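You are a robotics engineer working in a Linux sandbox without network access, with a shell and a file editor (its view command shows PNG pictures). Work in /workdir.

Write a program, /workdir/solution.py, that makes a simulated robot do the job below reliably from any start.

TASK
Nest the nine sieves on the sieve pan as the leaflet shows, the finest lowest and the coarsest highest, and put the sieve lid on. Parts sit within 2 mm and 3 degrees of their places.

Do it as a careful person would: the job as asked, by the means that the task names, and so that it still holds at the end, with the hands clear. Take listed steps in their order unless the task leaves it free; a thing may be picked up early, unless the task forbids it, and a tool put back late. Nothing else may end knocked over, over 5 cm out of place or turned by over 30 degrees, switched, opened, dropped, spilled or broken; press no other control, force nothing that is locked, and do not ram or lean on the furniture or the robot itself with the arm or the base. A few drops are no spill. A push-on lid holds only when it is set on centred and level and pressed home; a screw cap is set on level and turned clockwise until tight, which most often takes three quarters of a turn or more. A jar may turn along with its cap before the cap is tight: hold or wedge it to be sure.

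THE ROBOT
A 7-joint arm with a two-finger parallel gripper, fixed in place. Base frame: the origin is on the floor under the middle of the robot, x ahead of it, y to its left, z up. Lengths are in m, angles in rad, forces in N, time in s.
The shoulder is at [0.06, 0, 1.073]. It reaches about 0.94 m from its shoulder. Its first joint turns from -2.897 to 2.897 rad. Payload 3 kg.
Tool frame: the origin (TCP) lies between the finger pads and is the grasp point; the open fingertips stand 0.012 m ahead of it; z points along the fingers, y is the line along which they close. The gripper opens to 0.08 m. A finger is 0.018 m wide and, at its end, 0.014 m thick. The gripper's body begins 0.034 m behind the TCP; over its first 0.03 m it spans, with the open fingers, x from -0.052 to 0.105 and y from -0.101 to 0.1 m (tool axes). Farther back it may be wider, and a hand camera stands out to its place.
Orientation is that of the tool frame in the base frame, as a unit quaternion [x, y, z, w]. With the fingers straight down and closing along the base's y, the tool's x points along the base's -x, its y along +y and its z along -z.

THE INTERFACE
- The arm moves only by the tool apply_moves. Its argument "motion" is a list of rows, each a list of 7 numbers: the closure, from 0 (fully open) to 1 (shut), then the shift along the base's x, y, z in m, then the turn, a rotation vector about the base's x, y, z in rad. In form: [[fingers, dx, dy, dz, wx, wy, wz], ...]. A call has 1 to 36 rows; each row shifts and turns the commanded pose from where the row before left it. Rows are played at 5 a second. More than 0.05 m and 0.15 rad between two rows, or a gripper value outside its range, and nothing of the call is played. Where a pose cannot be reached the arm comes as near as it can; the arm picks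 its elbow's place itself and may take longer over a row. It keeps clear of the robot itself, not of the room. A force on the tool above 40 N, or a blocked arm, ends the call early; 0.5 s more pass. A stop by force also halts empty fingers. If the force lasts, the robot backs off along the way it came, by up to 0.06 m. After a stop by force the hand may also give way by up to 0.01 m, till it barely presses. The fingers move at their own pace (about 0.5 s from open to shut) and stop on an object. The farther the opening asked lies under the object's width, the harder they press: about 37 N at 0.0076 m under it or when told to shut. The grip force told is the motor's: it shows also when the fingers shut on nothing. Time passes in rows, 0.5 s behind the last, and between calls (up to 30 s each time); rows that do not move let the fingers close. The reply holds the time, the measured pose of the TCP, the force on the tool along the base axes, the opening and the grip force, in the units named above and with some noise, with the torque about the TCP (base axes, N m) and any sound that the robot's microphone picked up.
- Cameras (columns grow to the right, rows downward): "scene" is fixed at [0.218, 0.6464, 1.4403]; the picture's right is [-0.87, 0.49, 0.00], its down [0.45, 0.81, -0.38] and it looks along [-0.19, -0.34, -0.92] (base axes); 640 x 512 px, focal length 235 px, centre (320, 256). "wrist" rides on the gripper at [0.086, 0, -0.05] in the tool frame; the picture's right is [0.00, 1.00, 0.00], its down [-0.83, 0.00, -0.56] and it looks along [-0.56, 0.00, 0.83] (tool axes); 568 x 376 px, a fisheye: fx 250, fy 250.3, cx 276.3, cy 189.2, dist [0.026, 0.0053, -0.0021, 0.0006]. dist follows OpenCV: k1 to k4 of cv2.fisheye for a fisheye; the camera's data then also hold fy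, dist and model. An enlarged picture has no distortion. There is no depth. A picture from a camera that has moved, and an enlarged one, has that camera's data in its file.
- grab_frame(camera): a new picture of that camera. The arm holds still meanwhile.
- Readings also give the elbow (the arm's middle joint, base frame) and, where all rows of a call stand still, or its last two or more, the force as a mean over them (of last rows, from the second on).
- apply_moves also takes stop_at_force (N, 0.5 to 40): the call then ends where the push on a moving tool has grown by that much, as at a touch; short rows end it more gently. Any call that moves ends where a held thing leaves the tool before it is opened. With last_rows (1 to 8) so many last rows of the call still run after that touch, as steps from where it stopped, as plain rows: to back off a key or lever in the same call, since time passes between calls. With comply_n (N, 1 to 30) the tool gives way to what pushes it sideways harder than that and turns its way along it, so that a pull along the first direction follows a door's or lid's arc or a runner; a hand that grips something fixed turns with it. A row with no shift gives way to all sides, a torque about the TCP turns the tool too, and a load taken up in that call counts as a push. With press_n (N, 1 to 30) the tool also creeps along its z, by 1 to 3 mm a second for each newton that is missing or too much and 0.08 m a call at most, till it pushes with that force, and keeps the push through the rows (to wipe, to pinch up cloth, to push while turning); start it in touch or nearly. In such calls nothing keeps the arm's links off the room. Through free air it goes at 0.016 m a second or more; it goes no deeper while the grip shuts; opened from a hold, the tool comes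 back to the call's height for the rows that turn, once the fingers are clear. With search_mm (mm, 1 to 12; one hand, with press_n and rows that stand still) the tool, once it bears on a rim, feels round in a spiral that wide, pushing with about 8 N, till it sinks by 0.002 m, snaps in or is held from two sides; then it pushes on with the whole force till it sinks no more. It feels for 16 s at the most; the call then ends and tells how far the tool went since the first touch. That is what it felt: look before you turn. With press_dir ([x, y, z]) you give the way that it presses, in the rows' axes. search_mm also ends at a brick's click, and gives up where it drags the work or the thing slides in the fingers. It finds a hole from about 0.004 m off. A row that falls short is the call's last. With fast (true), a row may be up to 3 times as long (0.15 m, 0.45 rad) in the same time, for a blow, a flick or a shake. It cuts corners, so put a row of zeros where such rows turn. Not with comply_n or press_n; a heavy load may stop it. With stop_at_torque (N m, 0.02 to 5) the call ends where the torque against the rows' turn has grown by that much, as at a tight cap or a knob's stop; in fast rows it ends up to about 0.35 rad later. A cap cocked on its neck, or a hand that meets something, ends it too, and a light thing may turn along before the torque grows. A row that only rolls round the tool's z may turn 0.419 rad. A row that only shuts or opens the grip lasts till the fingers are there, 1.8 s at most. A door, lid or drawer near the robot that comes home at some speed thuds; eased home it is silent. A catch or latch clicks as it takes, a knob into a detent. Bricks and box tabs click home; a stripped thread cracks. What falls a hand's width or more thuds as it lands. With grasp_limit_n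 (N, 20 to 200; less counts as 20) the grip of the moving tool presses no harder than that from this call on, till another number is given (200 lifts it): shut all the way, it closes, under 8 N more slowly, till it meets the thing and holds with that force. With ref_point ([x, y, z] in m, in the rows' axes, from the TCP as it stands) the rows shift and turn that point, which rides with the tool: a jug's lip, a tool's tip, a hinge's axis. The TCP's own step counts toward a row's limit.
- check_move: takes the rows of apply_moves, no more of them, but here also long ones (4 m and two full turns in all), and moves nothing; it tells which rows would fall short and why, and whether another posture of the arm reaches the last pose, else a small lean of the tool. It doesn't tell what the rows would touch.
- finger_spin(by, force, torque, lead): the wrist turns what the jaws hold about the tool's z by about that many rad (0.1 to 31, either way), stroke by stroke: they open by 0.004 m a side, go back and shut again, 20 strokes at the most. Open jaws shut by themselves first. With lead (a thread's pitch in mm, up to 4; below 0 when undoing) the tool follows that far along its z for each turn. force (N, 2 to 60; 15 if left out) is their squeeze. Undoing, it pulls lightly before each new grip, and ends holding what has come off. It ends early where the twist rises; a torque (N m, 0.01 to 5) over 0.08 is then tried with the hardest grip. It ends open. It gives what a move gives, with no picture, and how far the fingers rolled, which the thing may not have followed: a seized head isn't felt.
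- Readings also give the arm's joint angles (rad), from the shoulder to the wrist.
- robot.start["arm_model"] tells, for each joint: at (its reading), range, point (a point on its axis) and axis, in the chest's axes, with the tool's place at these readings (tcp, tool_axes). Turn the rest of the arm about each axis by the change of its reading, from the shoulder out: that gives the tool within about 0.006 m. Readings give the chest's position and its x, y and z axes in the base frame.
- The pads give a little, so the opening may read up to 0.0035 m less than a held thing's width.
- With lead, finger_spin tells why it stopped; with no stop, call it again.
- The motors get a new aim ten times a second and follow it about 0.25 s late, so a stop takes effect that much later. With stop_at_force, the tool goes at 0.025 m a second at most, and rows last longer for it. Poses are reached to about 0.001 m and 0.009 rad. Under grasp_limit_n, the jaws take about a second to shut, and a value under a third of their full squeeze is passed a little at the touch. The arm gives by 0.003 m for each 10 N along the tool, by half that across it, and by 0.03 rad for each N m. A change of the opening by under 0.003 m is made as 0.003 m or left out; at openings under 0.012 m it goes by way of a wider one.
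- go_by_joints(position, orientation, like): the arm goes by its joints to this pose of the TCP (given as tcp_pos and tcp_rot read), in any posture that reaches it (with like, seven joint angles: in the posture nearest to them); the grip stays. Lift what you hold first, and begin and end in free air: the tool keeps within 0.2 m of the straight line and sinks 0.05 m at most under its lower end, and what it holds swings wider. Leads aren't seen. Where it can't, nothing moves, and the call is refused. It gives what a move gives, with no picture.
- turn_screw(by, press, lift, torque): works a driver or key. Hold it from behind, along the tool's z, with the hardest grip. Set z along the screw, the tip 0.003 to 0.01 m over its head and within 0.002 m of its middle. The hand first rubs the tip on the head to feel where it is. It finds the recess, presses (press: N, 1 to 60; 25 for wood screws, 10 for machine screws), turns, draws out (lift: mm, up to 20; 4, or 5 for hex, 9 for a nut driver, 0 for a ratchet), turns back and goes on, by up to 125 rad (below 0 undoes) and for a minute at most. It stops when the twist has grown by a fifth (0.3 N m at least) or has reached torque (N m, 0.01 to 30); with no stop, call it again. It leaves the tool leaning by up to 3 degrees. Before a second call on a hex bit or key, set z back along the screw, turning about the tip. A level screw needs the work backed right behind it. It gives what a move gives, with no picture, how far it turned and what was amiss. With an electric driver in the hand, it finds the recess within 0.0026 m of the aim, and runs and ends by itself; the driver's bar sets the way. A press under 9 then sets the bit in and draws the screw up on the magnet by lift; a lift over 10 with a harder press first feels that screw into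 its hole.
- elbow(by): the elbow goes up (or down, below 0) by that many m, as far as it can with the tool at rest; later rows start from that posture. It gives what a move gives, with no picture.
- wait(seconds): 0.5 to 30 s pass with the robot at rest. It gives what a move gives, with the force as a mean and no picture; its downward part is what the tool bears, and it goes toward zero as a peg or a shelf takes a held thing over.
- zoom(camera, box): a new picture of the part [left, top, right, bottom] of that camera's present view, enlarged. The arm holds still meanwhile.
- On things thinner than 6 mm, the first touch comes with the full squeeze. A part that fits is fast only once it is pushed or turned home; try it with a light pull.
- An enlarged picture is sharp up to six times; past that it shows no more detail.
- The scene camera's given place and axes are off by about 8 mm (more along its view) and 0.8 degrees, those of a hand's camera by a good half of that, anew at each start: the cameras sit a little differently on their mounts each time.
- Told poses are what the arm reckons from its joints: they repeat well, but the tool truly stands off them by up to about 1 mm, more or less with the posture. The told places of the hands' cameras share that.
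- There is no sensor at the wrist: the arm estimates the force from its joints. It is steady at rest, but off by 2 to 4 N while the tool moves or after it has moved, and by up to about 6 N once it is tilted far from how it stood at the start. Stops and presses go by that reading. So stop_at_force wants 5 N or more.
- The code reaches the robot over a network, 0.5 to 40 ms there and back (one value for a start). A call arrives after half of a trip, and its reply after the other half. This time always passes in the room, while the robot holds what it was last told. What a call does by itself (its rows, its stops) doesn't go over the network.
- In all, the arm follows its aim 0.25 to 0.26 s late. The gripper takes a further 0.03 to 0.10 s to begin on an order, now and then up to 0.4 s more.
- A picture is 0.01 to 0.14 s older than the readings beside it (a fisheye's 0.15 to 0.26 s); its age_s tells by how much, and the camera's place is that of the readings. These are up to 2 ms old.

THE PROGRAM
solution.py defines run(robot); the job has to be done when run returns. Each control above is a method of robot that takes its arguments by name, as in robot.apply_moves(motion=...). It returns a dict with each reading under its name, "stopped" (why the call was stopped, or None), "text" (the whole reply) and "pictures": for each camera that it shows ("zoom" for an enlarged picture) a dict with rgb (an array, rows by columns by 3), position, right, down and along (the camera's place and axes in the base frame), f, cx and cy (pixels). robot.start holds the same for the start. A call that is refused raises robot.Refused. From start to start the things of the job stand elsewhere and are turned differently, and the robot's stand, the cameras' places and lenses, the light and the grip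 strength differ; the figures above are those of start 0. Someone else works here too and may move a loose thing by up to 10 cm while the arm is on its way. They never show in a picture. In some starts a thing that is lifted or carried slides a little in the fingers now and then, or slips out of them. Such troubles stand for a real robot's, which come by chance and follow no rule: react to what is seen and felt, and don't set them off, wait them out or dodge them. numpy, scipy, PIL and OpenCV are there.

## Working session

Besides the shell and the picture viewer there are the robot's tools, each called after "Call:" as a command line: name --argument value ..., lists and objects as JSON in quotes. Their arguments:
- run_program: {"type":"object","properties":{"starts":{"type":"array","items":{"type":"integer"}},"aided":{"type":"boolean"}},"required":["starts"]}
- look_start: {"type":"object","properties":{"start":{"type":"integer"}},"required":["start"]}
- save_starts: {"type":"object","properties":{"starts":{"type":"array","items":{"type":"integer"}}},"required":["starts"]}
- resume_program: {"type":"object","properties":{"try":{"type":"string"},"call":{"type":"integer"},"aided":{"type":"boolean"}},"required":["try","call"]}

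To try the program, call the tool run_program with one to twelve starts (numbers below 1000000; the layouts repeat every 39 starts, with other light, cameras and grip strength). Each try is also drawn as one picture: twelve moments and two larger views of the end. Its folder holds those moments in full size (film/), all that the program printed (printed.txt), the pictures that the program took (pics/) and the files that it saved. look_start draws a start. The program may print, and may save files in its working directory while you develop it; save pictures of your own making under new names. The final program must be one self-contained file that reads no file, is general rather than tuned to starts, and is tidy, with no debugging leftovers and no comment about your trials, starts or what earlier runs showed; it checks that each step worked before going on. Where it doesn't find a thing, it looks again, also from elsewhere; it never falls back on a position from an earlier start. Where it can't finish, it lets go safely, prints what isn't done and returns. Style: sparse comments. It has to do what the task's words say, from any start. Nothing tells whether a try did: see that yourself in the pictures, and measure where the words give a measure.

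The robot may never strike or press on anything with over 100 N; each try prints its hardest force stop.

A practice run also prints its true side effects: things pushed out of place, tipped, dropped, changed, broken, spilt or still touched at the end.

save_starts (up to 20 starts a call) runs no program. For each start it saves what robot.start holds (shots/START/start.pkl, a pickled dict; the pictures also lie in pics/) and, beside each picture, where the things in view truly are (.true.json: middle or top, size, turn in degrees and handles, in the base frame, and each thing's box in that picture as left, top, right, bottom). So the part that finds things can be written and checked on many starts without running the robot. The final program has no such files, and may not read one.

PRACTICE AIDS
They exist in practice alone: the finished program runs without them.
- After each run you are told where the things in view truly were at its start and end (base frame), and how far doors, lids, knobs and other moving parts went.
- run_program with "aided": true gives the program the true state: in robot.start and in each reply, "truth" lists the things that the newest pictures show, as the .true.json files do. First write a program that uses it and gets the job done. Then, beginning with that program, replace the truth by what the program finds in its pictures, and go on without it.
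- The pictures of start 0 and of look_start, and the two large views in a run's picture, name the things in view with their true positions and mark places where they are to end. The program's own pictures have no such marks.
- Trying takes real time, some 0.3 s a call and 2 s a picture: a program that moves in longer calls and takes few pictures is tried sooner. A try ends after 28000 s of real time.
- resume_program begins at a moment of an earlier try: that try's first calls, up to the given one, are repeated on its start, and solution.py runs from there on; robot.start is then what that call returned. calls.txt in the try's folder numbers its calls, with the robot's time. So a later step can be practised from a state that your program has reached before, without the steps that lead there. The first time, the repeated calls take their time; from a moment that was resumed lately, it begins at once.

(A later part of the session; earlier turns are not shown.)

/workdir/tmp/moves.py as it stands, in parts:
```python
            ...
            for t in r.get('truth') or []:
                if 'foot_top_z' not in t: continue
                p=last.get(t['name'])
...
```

```bash
cd /workdir; for d in runs/023*; do echo "== $d"; grep -E "DROP|TROUBLE|fallen|band|push over|lay on|VERDICT|^survey|SLID" $d/log.txt | grep -v "odd rim\|on purpose" | sed "s/'name': //; s/'size': \[[^]]*\], //; s/'foot_top_z'//; s/bench .*mount \[[^]]*\]//; s/'centre': //; s/'yaw': [-0-9.]*, //" | cut -c1-170; done
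```

```text
== runs/023_start22
survey 29  missing [] labels 10
DROPPED pink lean [ 0.71 -0.15  0.8 ] {'pink sieve', [0.698, -0.156, 0.774], 'tilt': 35, : [0.73, 0.819]} call 236
survey 21  missing ['pink'] labels 6
  band pink score 0.33 [ 700.1  -151.69  767.79] [-0.31 -0.7   0.65]
  fallen pink sieve [ 701.11 -149.43  765.68] [-0.31 -0.7   0.65] {'pink sieve', [0.698, -0.156, 0.774], 'tilt': 35, : [0.73, 0.819]}
TROUBLE the fingers have lost the part call 337 at [ 0.73 -0.01  0.86] 
survey 20  missing ['pink'] labels 6
  band pink score 0.40 [731.26 -24.78 773.04] [ 0.35 -0.69  0.63]
  fallen pink sieve [730.11 -22.55 770.98] [ 0.35 -0.69  0.63] {'pink sieve', [0.73, -0.029, 0.775], 'tilt': 39, : [0.735, 0.816]}
NO DROP side
DROPPED green on [0.65 0.36 0.8 ] {'green sieve', [0.656, 0.354, 0.787], 'tilt': 18, : [0.755, 0.819]} call 593
survey 10  missing ['green', 'red'] labels 1
  fallen green sieve [656.95 357.72 782.89] [ 0.03 -0.31  0.95] {'green sieve', [0.656, 0.354, 0.787], 'tilt': 18, : [0.755, 0.819]}
  band red score 0.13 [1080.29 -542.73  791.01] [ 0.65 -0.    0.76]
  fallen red sieve [670.21 453.83 757.77] [0. 0. 1.] {'red sieve', [0.657, 0.351, 0.756], 'tilt': 0, : [0.74, 0.773]}
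DROPPED orange stack [0.73 0.17 0.98] {'orange sieve', [0.731, 0.167, 0.966], 'tilt': 21, : [0.934, 0.997]} call 754
survey 7  missing ['orange'] labels 1
  fallen orange sieve [731.77 168.59 965.92] [-0.18 -0.31  0.93] {'orange sieve', [0.731, 0.167, 0.966], 'tilt': 21, : [0.934, 0.997]}
DROPPED lid stack [0.74 0.16 1.02] {'sieve lid', [0.733, 0.163, 1.016], 'tilt': 15, : [0.987, 1.044]} call 917
survey 0  missing ['lid'] labels 0
  fallen lid lid [ 734.45  161.93 1007.35] [-0.19  0.18  0.96] {'sieve lid', [0.733, 0.163, 1.016], 'tilt': 15, : [0.987, 1.044]}
VERDICT xy [[0, 0], [1, 0], [1, 1], [1, 1], [1, 0], [2, 0], [2, 0], [2, 0], [1, 0], [1, 1]] dz [0, 0, 0, 0, 0, 0, 0, 0, 0, 0] tilt [0, 0, 0, 0, 0, 0, 0, 0, 0, 0, 0] yaw [
== runs/023_start26
survey 28  missing [] labels 9
DROPPED pink lean [0.28 0.31 0.79] {'pink sieve', [0.286, 0.313, 0.774], 'tilt': 35, : [0.728, 0.82]} call 149
survey 19  missing ['pink', 'blue'] labels 5
  band pink score 0.12 [283.68 316.25 771.85] [ 0.35 -0.7   0.63]
  fallen pink sieve [281.72 528.45 756.46] [0. 0. 1.] {'pink sieve', [0.286, 0.313, 0.774], 'tilt': 35, : [0.728, 0.82]}
  fallen blue sieve [264.05 365.97 755.74] [0. 0. 1.] {'blue sieve', [0.264, 0.366, 0.756], 'tilt': 0, : [0.74, 0.773]}
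NO DROP side
DROPPED green on [0.48 0.35 0.79] {'green sieve', [0.482, 0.348, 0.788], 'tilt': 16, : [0.761, 0.814]} call 395
survey 7  missing ['green', 'yellow'] labels 1
  fallen green sieve [483.77 348.72 786.29] [ 0.26 -0.06  0.96] {'green sieve', [0.482, 0.348, 0.788], 'tilt': 16, : [0.761, 0.814]}
  fallen yellow sieve [486.88 348.14 756.64] [-0.  0.  1.] {'yellow sieve', [0.486, 0.348, 0.756], 'tilt': 0, : [0.74, 0.773]}
DROPPED orange stack [0.45 0.47 0.98] {'orange sieve', [0.452, 0.469, 0.965], 'tilt': 15, : [0.936, 0.995]} call 563
survey 5  missing ['orange'] labels 1
  fallen orange sieve [452.08 469.33 965.47] [0.01 0.25 0.97] {'orange sieve', [0.452, 0.469, 0.965], 'tilt': 15, : [0.936, 0.995]}
DROPPED lid stack [0.46 0.48 1.02] {'sieve lid', [0.456, 0.473, 1.016], 'tilt': 23, : [0.983, 1.049]} call 724
survey 0  missing ['lid'] labels 0
  fallen lid lid [ 458.71  474.84 1008.26] [-0.34 -0.18  0.92] {'sieve lid', [0.456, 0.473, 1.016], 'tilt': 23, : [0.983, 1.049]}
VERDICT xy [[0, 0], [0, 0], [0, 0], [0, 0], [0, 0], [0, 0], [1, 1], [0, 0], [0, 0], [0, 1]] dz [0, 182, 0, 0, 0, 0, 0, 0, -182, 0] tilt [0, 0, 0, 0, 0, 0, 0, 0, 0, 0, 0] 
== runs/023_start31
survey 28  missing [] labels 9
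DROPPED pink lean [0.35 0.53 0.8 ] {'pink sieve', [0.355, 0.532, 0.774], 'tilt': 36, : [0.729, 0.82]} call 192
survey 19  missing ['pink', 'green'] labels 5
  band pink score 0.11 [ 12.23 590.99 751.83] [-0.2   0.2   0.96]
  fallen pink sieve [467.64 335.1  756.5 ] [0. 0. 1.] {'pink sieve', [0.355, 0.532, 0.774], 'tilt': 36, : [0.729, 0.82]}
  band green score 0.00 [374.02 590.83 761.17] [-0.1  -0.54  0.84]
  fallen green upturned [452.63 332.99 810.7 ] [-0.31 -0.01  0.95] None
TROUBLE the pink sieve cannot be reached call 306 at [0.54 0.29 0.84] 
survey 18  missing ['pink', 'green'] labels 6
  band pink score 0.16 [644.24 126.51 775.85] [-0.55 -0.83  0.04]
  fallen pink sieve [467.62 334.94 756.56] [0. 0. 1.] {'pink sieve', [0.355, 0.532, 0.774], 'tilt': 36, : [0.729, 0.82]}
  fallen green sieve [373.93 586.4  756.64] [0. 0. 1.] {'green sieve', [0.373, 0.587, 0.756], 'tilt': 0, : [0.74, 0.773]}
NO DROP side
DROPPED green on [0.02 0.58 0.8 ] {'green sieve', [0.015, 0.579, 0.79], 'tilt': 18, : [0.759, 0.82]} call 562
survey 9  missing ['green', 'orange'] labels 1
  fallen green sieve [ 14.92 579.76 788.52] [-0.12  0.29  0.95] {'green sieve', [0.015, 0.579, 0.79], 'tilt': 18, : [0.759, 0.82]}
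  band orange score 0.06 [ 13.04 592.69 762.09] [-0.1  -0.2   0.98]
  fallen orange sieve [337.34 369.37 756.23] [0. 0. 1.] {'orange sieve', [0.01, 0.59, 0.756], 'tilt': 0, : [0.74, 0.773]}
TROUBLE the orange sieve is not where it was call 754 at [0.4  0.41 0.84] 
survey 9  missing [] labels 2
DROPPED orange stack [0.22 0.41 0.98] {'orange sieve', [0.222, 0.416, 0.966], 'tilt': 10, : [0.94, 0.991]} call 858
survey 5  missing ['orange'] labels 1
  fallen orange sieve [222.3  415.81 965.83] [0.04 0.16 0.99] {'orange sieve', [0.222, 0.416, 0.966], 'tilt': 10, : [0.94, 0.991]}
DROPPED lid stack [0.23 0.42 1.02] {'sieve lid', [0.226, 0.42, 1.016], 'tilt': 23, : [0.984, 1.048]} call 1017
survey 0  missing ['lid'] labels 0
  fallen lid lid [ 228.86  421.31 1007.75] [-0.33 -0.19  0.92] {'sieve lid', [0.226, 0.42, 1.016], 'tilt': 23, : [0.984, 1.048]}
VERDICT xy [[0, 1], [0, 2], [1, 2], [1, 2], [0, 2], [0, 2], [0, 2], [0, 2], [0, 1], [0, 2]] dz [0, 182, 0, 0, 0, 0, 0, 0, -182, 0] tilt [0, 0, 0, 0, 0, 0, 0, 0, 0, 0, 0] 
== runs/023_start32
survey 30  missing [] labels 9
DROPPED pink lean [0.78 0.13 0.79] {'pink sieve', [0.787, 0.132, 0.774], 'tilt': 35, : [0.73, 0.818]} call 213
survey 19  missing ['pink', 'purple'] labels 6
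  band pink score 0.14 [792.81 135.5  769.06] [-0.48 -0.54  0.7 ]
  fallen pink sieve [637.85 104.94 756.14] [0. 0. 1.] {'pink sieve', [0.787, 0.132, 0.774], 'tilt': 35, : [0.73, 0.818]}
  band purple score 0.09 [1259.41  474.61  773.55] [-0.    0.86  0.51]
  fallen purple upturned [650.16  -9.41 800.4 ] [-0.04  0.04  1.  ] None
  lay on side: gap 25
TROUBLE the purple sieve is not where it was call 323 at [ 0.65 -0.01  0.88] 
survey 16  missing ['purple', 'red'] labels 5
  band purple score 0.09 [1246.9   469.76  781.31] [0.01 0.86 0.52]
  fallen red sieve [441.6  241.86 805.28] [ 0. -0.  1.] {'red sieve', [0.442, 0.242, 0.805], 'tilt': 0, : [0.789, 0.822]}
TROUBLE the purple sieve is not to be seen call 429 at [0.62 0.1  0.82] 
survey 19  missing ['purple'] labels 6
  band purple score 0.09 [1258.86  475.18  773.08] [-0.01  0.85  0.52]
  fallen purple upturned [651.44 -10.85 797.44] [-0.04  0.04  1.  ] None
  lay on side: gap 25
TROUBLE the purple sieve is not where it was call 517 at [ 0.65 -0.01  0.87] 
survey 21  missing ['purple'] labels 5
  band purple score 0.11 [1250.2   472.61  773.33] [0.03 0.86 0.51]
  fallen purple upturned [386.54 418.09 808.39] [ 0.14 -0.08  0.99] None
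  lay on side: gap 25
TROUBLE the purple sieve is not where it was call 606 at [0.4  0.41 0.88] 
survey 19  missing ['purple'] labels 6
  band purple score 0.09 [1258.42  473.89  773.36] [-0.01  0.86  0.5 ]
TROUBLE the purple sieve is not to be seen call 692 at [0.53 0.06 1.2 ] 
survey 19  missing ['purple'] labels 6
  band purple score 0.09 [1252.96  473.66  775.67] [-0.01  0.85  0.53]
  fallen purple upturned [641.93  -2.33 819.86] [-0.17  0.1   0.98] None
  lay on side: gap 25
TROUBLE the purple sieve is not where it was call 780 at [0.63 0.01 0.89] 
survey 21  missing ['purple'] labels 5
  band purple score 0.09 [1254.07  477.67  769.14] [-0.02  0.84  0.54]
  fallen purple upturned [651.56 -10.9  797.27] [-0.04  0.04  1.  ] None
  lay on side: gap 25
  lay on side: gap 25
TROUBLE the purple sieve is not where it was call 872 at [ 0.62 -0.01  0.88] 
== runs/023_start33
survey 29  missing [] labels 8
TROUBLE the pink sieve is not where it was call 148 at [0.07 0.48 0.82] 
survey 25  missing [] labels 6
DROPPED pink lean [0.48 0.41 0.8 ] {'pink sieve', [0.484, 0.41, 0.774], 'tilt': 35, : [0.731, 0.818]} call 253
survey 20  missing ['pink', 'purple'] labels 6
  band pink score 0.20 [481.44 414.52 772.51] [ 0.16 -0.75  0.64]
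  fallen purple sieve [490.05 466.87 756.02] [0. 0. 1.] {'purple sieve', [0.49, 0.467, 0.756], 'tilt': 0, : [0.74, 0.773]}
TROUBLE the fingers met something at the purple sieve call 341 at [0.46 0.45 0.76] 
survey 22  missing ['pink'] labels 7
  band pink score 0.30 [485.7  405.99 768.37] [ 0.19 -0.71  0.68]
  fallen pink sieve [485.08 408.28 766.16] [ 0.19 -0.71  0.68] {'pink sieve', [0.487, 0.4, 0.773], 'tilt': 31, : [0.731, 0.814]}
  SLID
NO DROP side
DROPPED green on [0.37 0.36 0.8 ] {'green sieve', [0.367, 0.363, 0.789], 'tilt': 0, : [0.773, 0.806]} call 577
survey 11  missing ['green', 'yellow'] labels 2
  fallen green sieve [367.84 362.44 779.53] [ 0.01 -0.02  1.  ] {'green sieve', [0.367, 0.363, 0.789], 'tilt': 0, : [0.773, 0.806]}
  band yellow score 0.06 [695.73 174.26 797.12] [ 0.18 -0.94  0.28]
  fallen yellow sieve [ 34.14 667.53 757.13] [0. 0. 1.] {'yellow sieve', [0.384, 0.362, 0.756], 'tilt': 0, : [0.74, 0.773]}
TROUBLE the orange sieve is not where it was call 733 at [-0.    0.66  0.82] 
survey 9  missing ['orange'] labels 1
  fallen orange sieve [383.6  361.15 756.47] [0. 0. 1.] {'orange sieve', [0.339, 0.508, 0.935], 'tilt': 0, : [0.919, 0.952]}
DROPPED orange stack [0.33 0.51 0.98] {'orange sieve', [0.339, 0.508, 0.935], 'tilt': 0, : [0.919, 0.952]} call 831
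survey 6  missing ['orange'] labels 1
  fallen orange sieve [338.68 508.1  936.54] [0. 0. 1.] {'orange sieve', [0.339, 0.508, 0.935], 'tilt': 0, : [0.919, 0.952]}
TROUBLE the fingers met something at the orange sieve call 911 at [0.3  0.51 0.97] 
survey 5  missing ['orange'] labels 1
  band orange score 0.09 [463.36 537.79 731.85] [ 0.56 -0.02  0.83]
  fallen orange sieve [197.9  554.06 757.19] [0. 0. 1.] {'orange sieve', [0.339, 0.508, 0.935], 'tilt': 0, : [0.919, 0.952]}
TROUBLE the stack is not where it was call 1012 at [0.37 0.48 1.01] 
survey 7  missing ['orange'] labels 0
  fallen orange upturned [775.98 392.76 754.64] [0. 0. 1.] None
  lay on side: gap 3
TROUBLE the orange sieve cannot be reached call 1108 at [0.4  0.34 1.2 ] 
survey 7  missing ['orange'] labels 0
  fallen orange upturned [776.02 392.97 754.96] [0. 0. 1.] None
  lay on side: gap 4
  lay on side: gap 18
  push over: gap 24 landing 91 0.0 
survey 8  missing ['orange'] labels 0
  fallen orange sieve [ 19.3  622.72 756.51] [0. 0. 1.] {'orange sieve', [0.671, 0.394, 0.781], 'tilt': 90, : [0.735, 0.826]}
TROUBLE the stack is not where it was call 1339 at [0.3  0.52 1.01] 
survey 8  missing ['orange'] labels 0
  band orange score 0.24 [681.38 392.42 778.65] [ 0.92 -0.33  0.19]
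  fallen orange sieve [678.38 393.5  778.03] [ 0.92 -0.33  0.19] {'orange sieve', [0.671, 0.394, 0.781], 'tilt': 90, : [0.735, 0.826]}
  push over: gap 15 landing 3 0.0 | true 735-826 tilt 90 err [22.6 -6. ]
survey 9  missing [] labels 1
TROUBLE the free spot is taken call 1550 at [0.05 0.65 0.8 ] 
```

```bash
cd /workdir; ls; wc -l src/*; cat build.sh; cat src/p1_vision.py
```

```text
__pycache__
build.sh
exp.sh
pics
runs
shots
solution.py
src
src_v1
src_v2
start0
tmp
   32 src/dev_exp_base.py
  116 src/dev_rec.py
  414 src/p1_vision.py
  265 src/p1b_sight.py
  159 src/p2_arm.py
   97 src/p3_room.py
  705 src/p4_job.py
 1788 total
#!/bin/bash
cd /workdir
if [ "$1" = final ]; then cat src/p1_vision.py src/p1b_sight.py src/p2_arm.py src/p3_room.py src/p4_job.py | grep -v '#DBG' > solution.py
else cat src/p1_vision.py src/p1b_sight.py src/p2_arm.py src/p3_room.py src/p4_job.py src/dev_rec.py > solution.py; fi
python -m py_compile solution.py && wc -l solution.py
"""Nests nine test sieves on their pan, finest first and labels in line, and puts the lid on."""
import copy
from contextlib import suppress
from functools import partial

import cv2
import numpy as np
from scipy import ndimage
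from scipy.cluster.hierarchy import fclusterdata
from scipy.optimize import least_squares, linear_sum_assignment
from scipy.spatial import Delaunay, cKDTree
from scipy.spatial.transform import Rotation

MM = 0.001
UP = np.array([0.0, 0.0, 1.0])
CELL = 2 * MM

# Band colours in the leaflet's order, finest mesh first, as shares of the bench's brightness.
BANDS = {
    "black": (0.29, 0.29, 0.29),
    "pink": (0.87, 0.56, 0.67),
    "purple": (0.43, 0.32, 0.56),
    "blue": (0.32, 0.40, 0.64),
    "teal": (0.31, 0.58, 0.59),
    "green": (0.32, 0.52, 0.34),
    "yellow": (0.84, 0.76, 0.28),
    "orange": (0.86, 0.47, 0.28),
    "red": (0.74, 0.31, 0.31),
}
METAL = (0.65, 0.65, 0.65)
ORDER = ["pan", *BANDS, "lid"]

# Outlines of the parts as rings: radius, depth under the top and the outline's distance from the ring
# (mm), the arc that shows, whether it borders on paint, which way its background lies, and its weight.
OUTLINES = {
    "sieve": [
        (39.8, 3.5, 0.0, "facing", True, -1, 1.0),
        (39.3, 1.5, 1.5, "flanks", True, -1, 1.0),
        (39.8, 23.0, 0.0, "near", True, 1, 1.0),
        *[(39.85, depth, 0.0, "sides", True, 1, 1.5) for depth in (13.0, 15.0, 17.0, 19.0, 21.0)],
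        (39.3, 1.5, 1.5, "far", False, 1, 0.6),
    ],
    "upturned": [
        (39.8, 10.0, 0.0, "facing", True, -1, 1.0),
        (39.8, 29.5, 0.0, "near", True, 1, 1.0),
        *[(39.85, depth, 0.0, "sides", True, 1, 1.5) for depth in (19.0, 21.0, 23.0, 25.0, 27.0)],
        (35.0, 0.0, 0.0, "near", False, -1, 1.0),
    ],
    "pan": [(39.4, 1.2, 1.4, "far", False, 1, 1.0), (39.4, 1.2, -1.4, "near", False, -1, 1.0)],
    "lid": [
        (39.9, 0.0, 0.0, "near", False, -1, 1.0),
        (39.95, 0.7, 0.5, "far", False, 1, 1.0),
        (10.9, -9.4, 0.0, "near", True, 1, 0.7),
        (9.8, -17.0, 1.2, "far", True, 1, 0.3),
        *[(10.95, depth, 0.0, "sides", True, 1, 1.0) for depth in (-11.0, -13.0, -15.0)],
    ],
}
HEIGHT = {"sieve": 33 * MM, "upturned": 33 * MM, "pan": 30 * MM, "lid": 10 * MM}
BAND_DEPTH = {"sieve": 13.25 * MM, "upturned": 19.75 * MM}  # of the paint's middle under the top
RADIUS = 40.6 * MM
SKIRT = 7 * MM  # how deep a part sinks into the one below
PLAY = 0.6 * MM  # how far off centre it can sit there
PITCH = HEIGHT["sieve"] - SKIRT
KNOB_HEIGHT = 19 * MM
BENCH_GUESS = 0.74

READABLE = 0.17  # least cosine between a wall's normal and the line of sight

FULL_OPENING = 80 * MM
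GRIP_DEPTH = 5.5 * MM  # of the tool point under a sieve's rim
OPENING = {"pan": 24 * MM, "sieve": 24 * MM, "upturned": FULL_OPENING, "lid": 44 * MM}
RIM_OPENING = 64.5 * MM  # puts both fingertips over a rim
FINGERTIP = 12.5 * MM  # ahead of the tool point at that opening
TOUCH_HEIGHT = 15.9 * MM  # of the tool point over the bench when the shut fingers rest in the pan
PRESSES = {"sieve": (16.0, 26.0, 32.0), "lid": (27.0, 32.0, 32.0)}
YAWS = np.radians(np.arange(0, 360, 10))
QUARTERS = np.radians([0, 90, 180, 270])
# Places to survey the bench from: back from its middle and to the side (m), the tool's turn and tilt (rad).
STATIONS = [(0.12, 0.17, -0.75, -0.2), (0.05, 0.0, 0.0, 0.2), (0.12, -0.17, 0.75, -0.2)]
SPREADS = (1.0, 1.5, 0.7)
TURN_TILTS = np.radians([28, -62])  # of the tool as it takes an upturned sieve, and as it lays it on its side
HOVER = 50 * MM
ROOMY, TIGHT = 25 * MM, 7 * MM  # gaps to other things: as good as any, and the least that will do
LOW_THINGS = 28 * MM  # height up to which things on the bench may go unnoticed
LEAST_BEND = 0.72  # of the elbow, rad
# Slices of a finger: place along the tool, the middle's distance from the pad's face, radius (mm).
FINGER = [(11, 7, 9), (6, 7, 9.5), (1, 7.5, 10), (-4, 8, 10), (-9, 9, 10.5), (-14, 11, 11), (-19, 14, 12), (-24, 17, 13),
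          (-29, 19, 14)]


def wrap(angle, low=-np.pi):
    return (angle - low) % (2 * np.pi) + low


def heading(angle):
    return np.stack([np.cos(angle), np.sin(angle), np.zeros_like(angle, dtype=float)], -1)


def bearing(vector):
    return np.arctan2(vector[..., 1], vector[..., 0])


def span(vector):
    return np.hypot(vector[..., 0], vector[..., 1])


def unit(vector):
    return vector / np.linalg.norm(vector, axis=-1, keepdims=True)


def turned(rotation_vector):
    return cv2.Rodrigues(np.asarray(rotation_vector, float))[0]


def lean_of(axis):
    """The level rotation vector that tips the vertical to that axis."""
    return np.cross(UP, axis)[:2] / np.sinc(np.arctan2(span(axis), axis[2]) / np.pi)


def kind_of(name):
    return "sieve" if name in BANDS else name


def title(name):
    return f"the {name} sieve" if name in BANDS else f"the {name}"


class View:
    """A picture with its camera. `mount` is the shared correction of the camera's told place and axes."""

    def __init__(self, picture, mount=None):
        self.picture = picture
        self.mount = np.zeros(6) if mount is None else mount
        self.size = np.array(picture["rgb"].shape[1::-1])
        self.told_place = np.array(picture["position"], float)
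        u, _, v = np.linalg.svd(np.column_stack([picture[k] for k in ("right", "down", "along")]))
        self.told_axes = u @ v
        self.fisheye = picture.get("model") == "fisheye"
        self.focus = np.array([picture["f"], picture.get("fy", picture["f"])])
        self.middle = np.array([picture["cx"], picture["cy"]]) - 0.5
        self.covers = []

    @property
    def rgb(self):
        return self.picture["rgb"].astype(np.float32)

    @property
    def place(self):
        return self.told_place + self.told_axes @ self.mount[:3]

    @property
    def axes(self):
        return self.told_axes @ turned(self.mount[3:])

    def bent(self, angle):
        return angle * np.polyval([*self.picture["dist"][::-1], 1.0], angle * angle)

    def project(self, points):
        local = (points - self.place) @ self.axes
        if self.fisheye:
            off = span(local) + 1e-12
            scale = self.bent(np.arctan2(off, local[..., 2])) / off
        else:
            scale = 1 / np.maximum(local[..., 2], 1e-4)
        return self.middle + self.focus * local[..., :2] * scale[..., None]

    def shows(self, pixels):
        inside = ((pixels > 1) & (pixels < self.size - 2)).all(-1)
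        return inside & (span(pixels - self.middle) < 1.08 * self.focus[0]) if self.fisheye else inside

    def sample(self, image, pixels):
        return cv2.remap(image, pixels.astype(np.float32), None, cv2.INTER_LINEAR, borderMode=cv2.BORDER_REPLICATE)

    def colours(self, points):
        return self.sample(self.rgb, self.project(points))

    def pixels_per_metre(self, point):
        ray = point - self.place
        return self.focus[0] / (np.linalg.norm(ray) if self.fisheye else ray @ self.axes[:, 2])


class Part:
    """A part's pose: the middle of its top (of the lid: of its disc), its lean and the bearing of a label."""

    def __init__(self, name, top):
        self.name, self.kind = name, kind_of(name)
        self.top, self.lean, self.label = np.array(top, float), np.zeros(2), None

    @property
    def axes(self):
        return turned([*self.lean, 0.0])

    @property
    def middle(self):
        return self.top - HEIGHT[self.kind] / 2 * self.axes[:, 2]

    @property
    def crown(self):
        """The top of an upright column that holds the part."""
        return np.r_[self.middle[:2], self.hull()[:, 2].max() + (self.kind == "lid") * KNOB_HEIGHT]

    @property
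    def on_side(self):
        return span(self.lean) > 1.0

    def but(self, **changes):
        part = copy.copy(self)
        vars(part).update(changes)
        return part

    def level_at(self, top):
        return self.but(top=np.array(top, float), lean=np.zeros(2))

    def other_way_up(self):
        """The sieve as it would lie with its paint in the same place."""
        kind = "upturned" if self.kind == "sieve" else "sieve"
        return self.but(kind=kind, top=self.top + (BAND_DEPTH[kind] - BAND_DEPTH[self.kind]) * self.axes[:, 2], label=None)

    def moved(self, turn, shift):
        part = self.but(top=turn @ self.top + shift, lean=lean_of(turn @ self.axes[:, 2]))
        if self.label is not None:
            part.label = bearing(part.axes.T @ turn @ self.axes @ heading(self.label))
        return part

    def hull(self, margin=0.0):
        """Points round the part's top and foot."""
        ring = heading(np.linspace(0, 2 * np.pi, 16, endpoint=False)) * (RADIUS + margin)
        return self.top + np.r_[ring + margin / 2 * UP, ring - (HEIGHT[self.kind] + margin / 2) * UP] @ self.axes.T

    def covers(self):
        """Discs that stand for what the part hides."""
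        flange = HEIGHT[self.kind] - SKIRT
        discs = [(1.5 * MM, 41.2 * MM), (flange / 2, 40.5 * MM), (flange, 41.2 * MM), (HEIGHT[self.kind], 38.5 * MM)]
        return [(self.top - depth * self.axes[:, 2], radius) for depth, radius in discs]


def paint_weights(name):
    """Colour weights under which the part's paint stands out from metal and bench."""
    if name in ("black", "lid", "pan"):
        return np.full(3, -1 / 3)
    return unit(np.array(BANDS[name]) - np.mean(BANDS[name]))


class Outline:
    """Points along a part's outline in one view, and the edges found near them."""

    def __init__(self, view, part, covers=(), count=72):
        self.view, self.part = view, part
        towards = (view.place - part.top) @ part.axes
        angles = (np.arange(count) + 0.5) * 2 * np.pi / count - np.pi
        rows = []
        for radius, depth, offset, arc, painted, background, weight in OUTLINES[part.kind]:
            # The rim's bead hides the top of the paint, except where the wall faces the camera.
            tangent, bare = np.arccos(np.minimum((radius * MM + np.array([0, 0.64]) * towards[2]) / max(span(towards), MM), 1))
            low, high = {"near": (0, tangent), "facing": (0, bare), "flanks": (bare, tangent - 0.3),
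                         "far": (tangent, np.pi), "sides": (0, 0)}[arc]
            shown = [-tangent, tangent] if arc == "sides" and tangent else angles[(abs(angles) > low) & (abs(angles) < high)]
            rows += [(bearing(towards) + a, radius * MM, depth * MM, offset * MM, painted, background, weight) for a in shown]
        self.rows = np.reshape(rows, (-1, 7))
        points, _ = self.model(part.top, part.lean)
        clear = view.shows(view.project(points))
        clear &= (self.rows[:, 2] < 4 * MM) | ~hidden(view, points, [(part.top - 1.5 * MM * UP, 41.1 * MM)])
        self.rows = self.rows[clear & ~hidden(view, points, [*covers, *view.covers])]

    def model(self, top, lean):
        angle, radius, depth, offset = self.rows[:, :4].T[:, :, None]
        axes = turned([*lean, 0.0])
        points = top + (heading(angle[:, 0]) * radius - UP * depth) @ axes.T
        normals = unit(np.cross(heading(angle[:, 0] + np.pi / 2) @ axes.T, self.view.place - points))
        return points + normals * offset, normals * self.rows[:, 5:6]

    def contrast(self, shifts, gap):
        """How well the outline agrees with the picture, from 0 to 1, for each shift of the part."""
        view, painted = self.view, self.rows[:, 4] > 0
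        points, normals = self.model(self.part.top, self.part.lean)
        scale = view.pixels_per_metre(self.part.top)
        gap = max(gap, 1 / scale)
        image = cv2.GaussianBlur(view.rgb, (0, 0), 0.5 * gap * scale)
        inner, outer = (view.sample(image, view.project(points + shifts[:, None] + way * gap * normals)) for way in (-1, 1))
        step = np.where(painted, (inner - outer) @ paint_weights(self.part.name), abs((inner - outer).mean(-1)))
        return step / (abs(step) + 20) @ self.rows[:, 6] / max(self.rows[:, 6].sum(), 1)

    def find_edges(self, reach):
        view, painted = self.view, self.rows[:, 4:5] > 0
        points, normals = self.model(self.part.top, self.part.lean)
        step = 0.5 / view.pixels_per_metre(self.part.top)
        count = int(max(reach / step, 2.5)) + 6
        offsets = np.arange(count, -count - 1, -1) * step
        along = heading(self.rows[:, 0] + np.pi / 2)
        lines = points[:, None] + normals[:, None] * offsets[:, None]
        colours = view.colours(np.vstack([lines + k * 0.6 * MM * along[:, None] for k in (-1, 0, 1)]))
        colours = colours.reshape(3, *lines.shape).mean(0)
        slope = ndimage.gaussian_filter1d(colours, 1.5, axis=1, order=1)[:, 4:-4]
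        slope = np.where(painted, slope @ paint_weights(self.part.name), abs(slope.mean(-1)))
        before, here, after = slope[:, :-2], slope[:, 1:-1], slope[:, 2:]
        # Highlights run beside the edges of bare metal, so there the first edge after the background counts.
        least = np.maximum(here.max(1, keepdims=True) * np.where(painted, 0.99, 0.25), 1.0)
        peaks = (here >= before) & (here > after) & (here >= least)
        at = np.arange(len(peaks)), peaks.argmax(1)
        fraction = 0.5 * (before[at] - after[at]) / np.minimum(before[at] - 2 * here[at] + after[at], -1e-6)
        found = points + normals * (offsets[5:-5][at[1]] - np.clip(fraction, -1, 1) * step)[:, None]
        self.rays = unit(found - view.place) @ view.axes
        self.weights = self.rows[:, 6] * peaks.any(1) * abs(here[at]) / (abs(here[at]) + 2)
        self.tolerance = 0.08 * MM + 0.4 * step

    def errors(self, top, lean):
        """The edges' distances from the outline at that pose, in units of their usual scatter."""
        points, normals = self.model(top, lean)
        sight = points - self.view.place
        seen = self.rays @ self.view.axes.T * np.linalg.norm(sight, axis=1, keepdims=True)
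        return ((seen - sight) * normals).sum(1) / self.tolerance

    def support(self):
        agrees = (self.weights > 0) & (abs(self.errors(self.part.top, self.part.lean)) < 2.5)
        return self.rows[agrees, 6].sum() / max(self.rows[:, 6].sum(), 10)


def hidden(view, points, discs):
    """Which points lie behind any of the level discs (middle, radius)."""
    result = np.zeros(points.shape[:-1], bool)
    for middle, radius in discs:
        share = (middle[2] - points[..., 2]) / (view.place[2] - points[..., 2])
        result |= (share > 0) & (span(points + share[..., None] * (view.place - points) - middle) < radius)
    return result


def grid(reach, step):
    ticks = np.arange(-reach, reach + step / 2, step) if reach else np.zeros(1)
    return np.stack(np.meshgrid(ticks, ticks, [0.0]), -1).reshape(-1, 3)


def align(view, part, reach, rise=0.0, covers=()):
    """Shifts the part to where its outline suits the view best; `rise` is the range along the line of sight."""
    while True:
        step = max(reach / 6, 0.4 * MM)
        sight = view.place - part.top
        lifts = np.linspace(-rise, rise, 7 if rise else 1)[:, None] * sight / sight[2]
        shifts = (grid(reach, step) + lifts[:, None]).reshape(-1, 3)
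        outline = Outline(view, part, covers, 48)
        if len(outline.rows) < 15:
            return 0.0
        score = outline.contrast(shifts, 0.7 * step)
        part.top = part.top + shifts[score.argmax()]
        if step <= 0.4 * MM:
            return score.max()
        reach, rise = 1.6 * step, rise * 0.6


def robust(errors, weights):
    return np.sign(errors) * np.sqrt(np.log1p(errors * errors)) * weights


def fit(views, part, height_spread, lean_spread=1e-4, covers=()):
    """Fits the part's pose to the edges in the views and returns the share of its outline that agrees."""
    expected = np.r_[part.top[2], part.lean]
    for reach in (1.2 * MM, 0.8 * MM, 0.5 * MM):
        outlines = [Outline(view, part, covers) for view in views]
        if not any(len(o.rows) for o in outlines):
            return 0.0
        outlines = [o for o in outlines if len(o.rows)]
        for o in outlines:
            o.find_edges(reach)

        def errors(change):
            top, lean = part.top + change[:3] * MM, part.lean + change[3:] / 40
            drift = (np.r_[top[2], lean] - expected) / [height_spread, lean_spread, lean_spread]
            return np.concatenate([drift, 0.05 * change, *[robust(o.errors(top, lean), o.weights) for o in outlines]])

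        change = least_squares(errors, np.zeros(5), xtol=1e-3, max_nfev=25).x
        part.top, part.lean = part.top + change[:3] * MM, part.lean + change[3:] / 40
    return np.mean([o.support() for o in outlines])


def fit_level(view, part, reach, height_spread, covers=()):
    """Fits a level part near where it is thought to be. Highlights can mislead, so a poor fit gets fresh starts."""
    align(view, part, reach, height_spread * (height_spread > 1 * MM), covers)
    start, most = part.top, 0.0
    for shift in [np.zeros(3), *1.2 * MM * heading(QUARTERS)]:
        trial = part.but(top=start + shift)
        support = fit([view], trial, height_spread, covers=covers)
        if support > most + 0.05:
            part.top, most = trial.top, support
        if most > 0.8:
            break
    return most


def locate(view, part, reach, tip=0.0):
    """Fits the part's pose near where it is thought to be, else tipped by up to `tip`; returns the fit's support."""
    best, most = part, 0.0
    for size in np.r_[0.0, np.arange(0.1, tip, 0.12)]:
        trials = [part.but(lean=part.lean + size * heading(way)[:2]) for way in np.arange(8 if size else 1) * np.pi / 4]
        spread = reach + (8 * MM if size else 0.0)
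        trial = trials[np.argmax([align(view, trial, spread, 0.7 * spread) for trial in trials])]
        for _ in range(2 if size else 1):
            support = fit([view], trial, 3 * MM, 0.05)
        if support > most + (0.08 if size else 0.0):
            best, most = trial, support
        if most > 0.7:
            break
    part.top, part.lean = best.top, best.lean
    return most


def refind(view, part, reach, bench, bench_spread):
    """A loose part's likeliest pose and that fit's support: flat on the bench, else tipped or the other way up."""
    best = part.level_at([*part.top[:2], bench + HEIGHT[part.kind]])
    most = fit_level(view, best, reach, bench_spread)
    trials = [part.but(), part.other_way_up()] if part.name in BANDS else [part.but()]
    for trial in trials if most < 0.85 and part.kind != "pan" else []:
        support = locate(view, trial, reach, 0.35)
        if support > most + 0.08:
            best, most = trial, support
    return best, most
```

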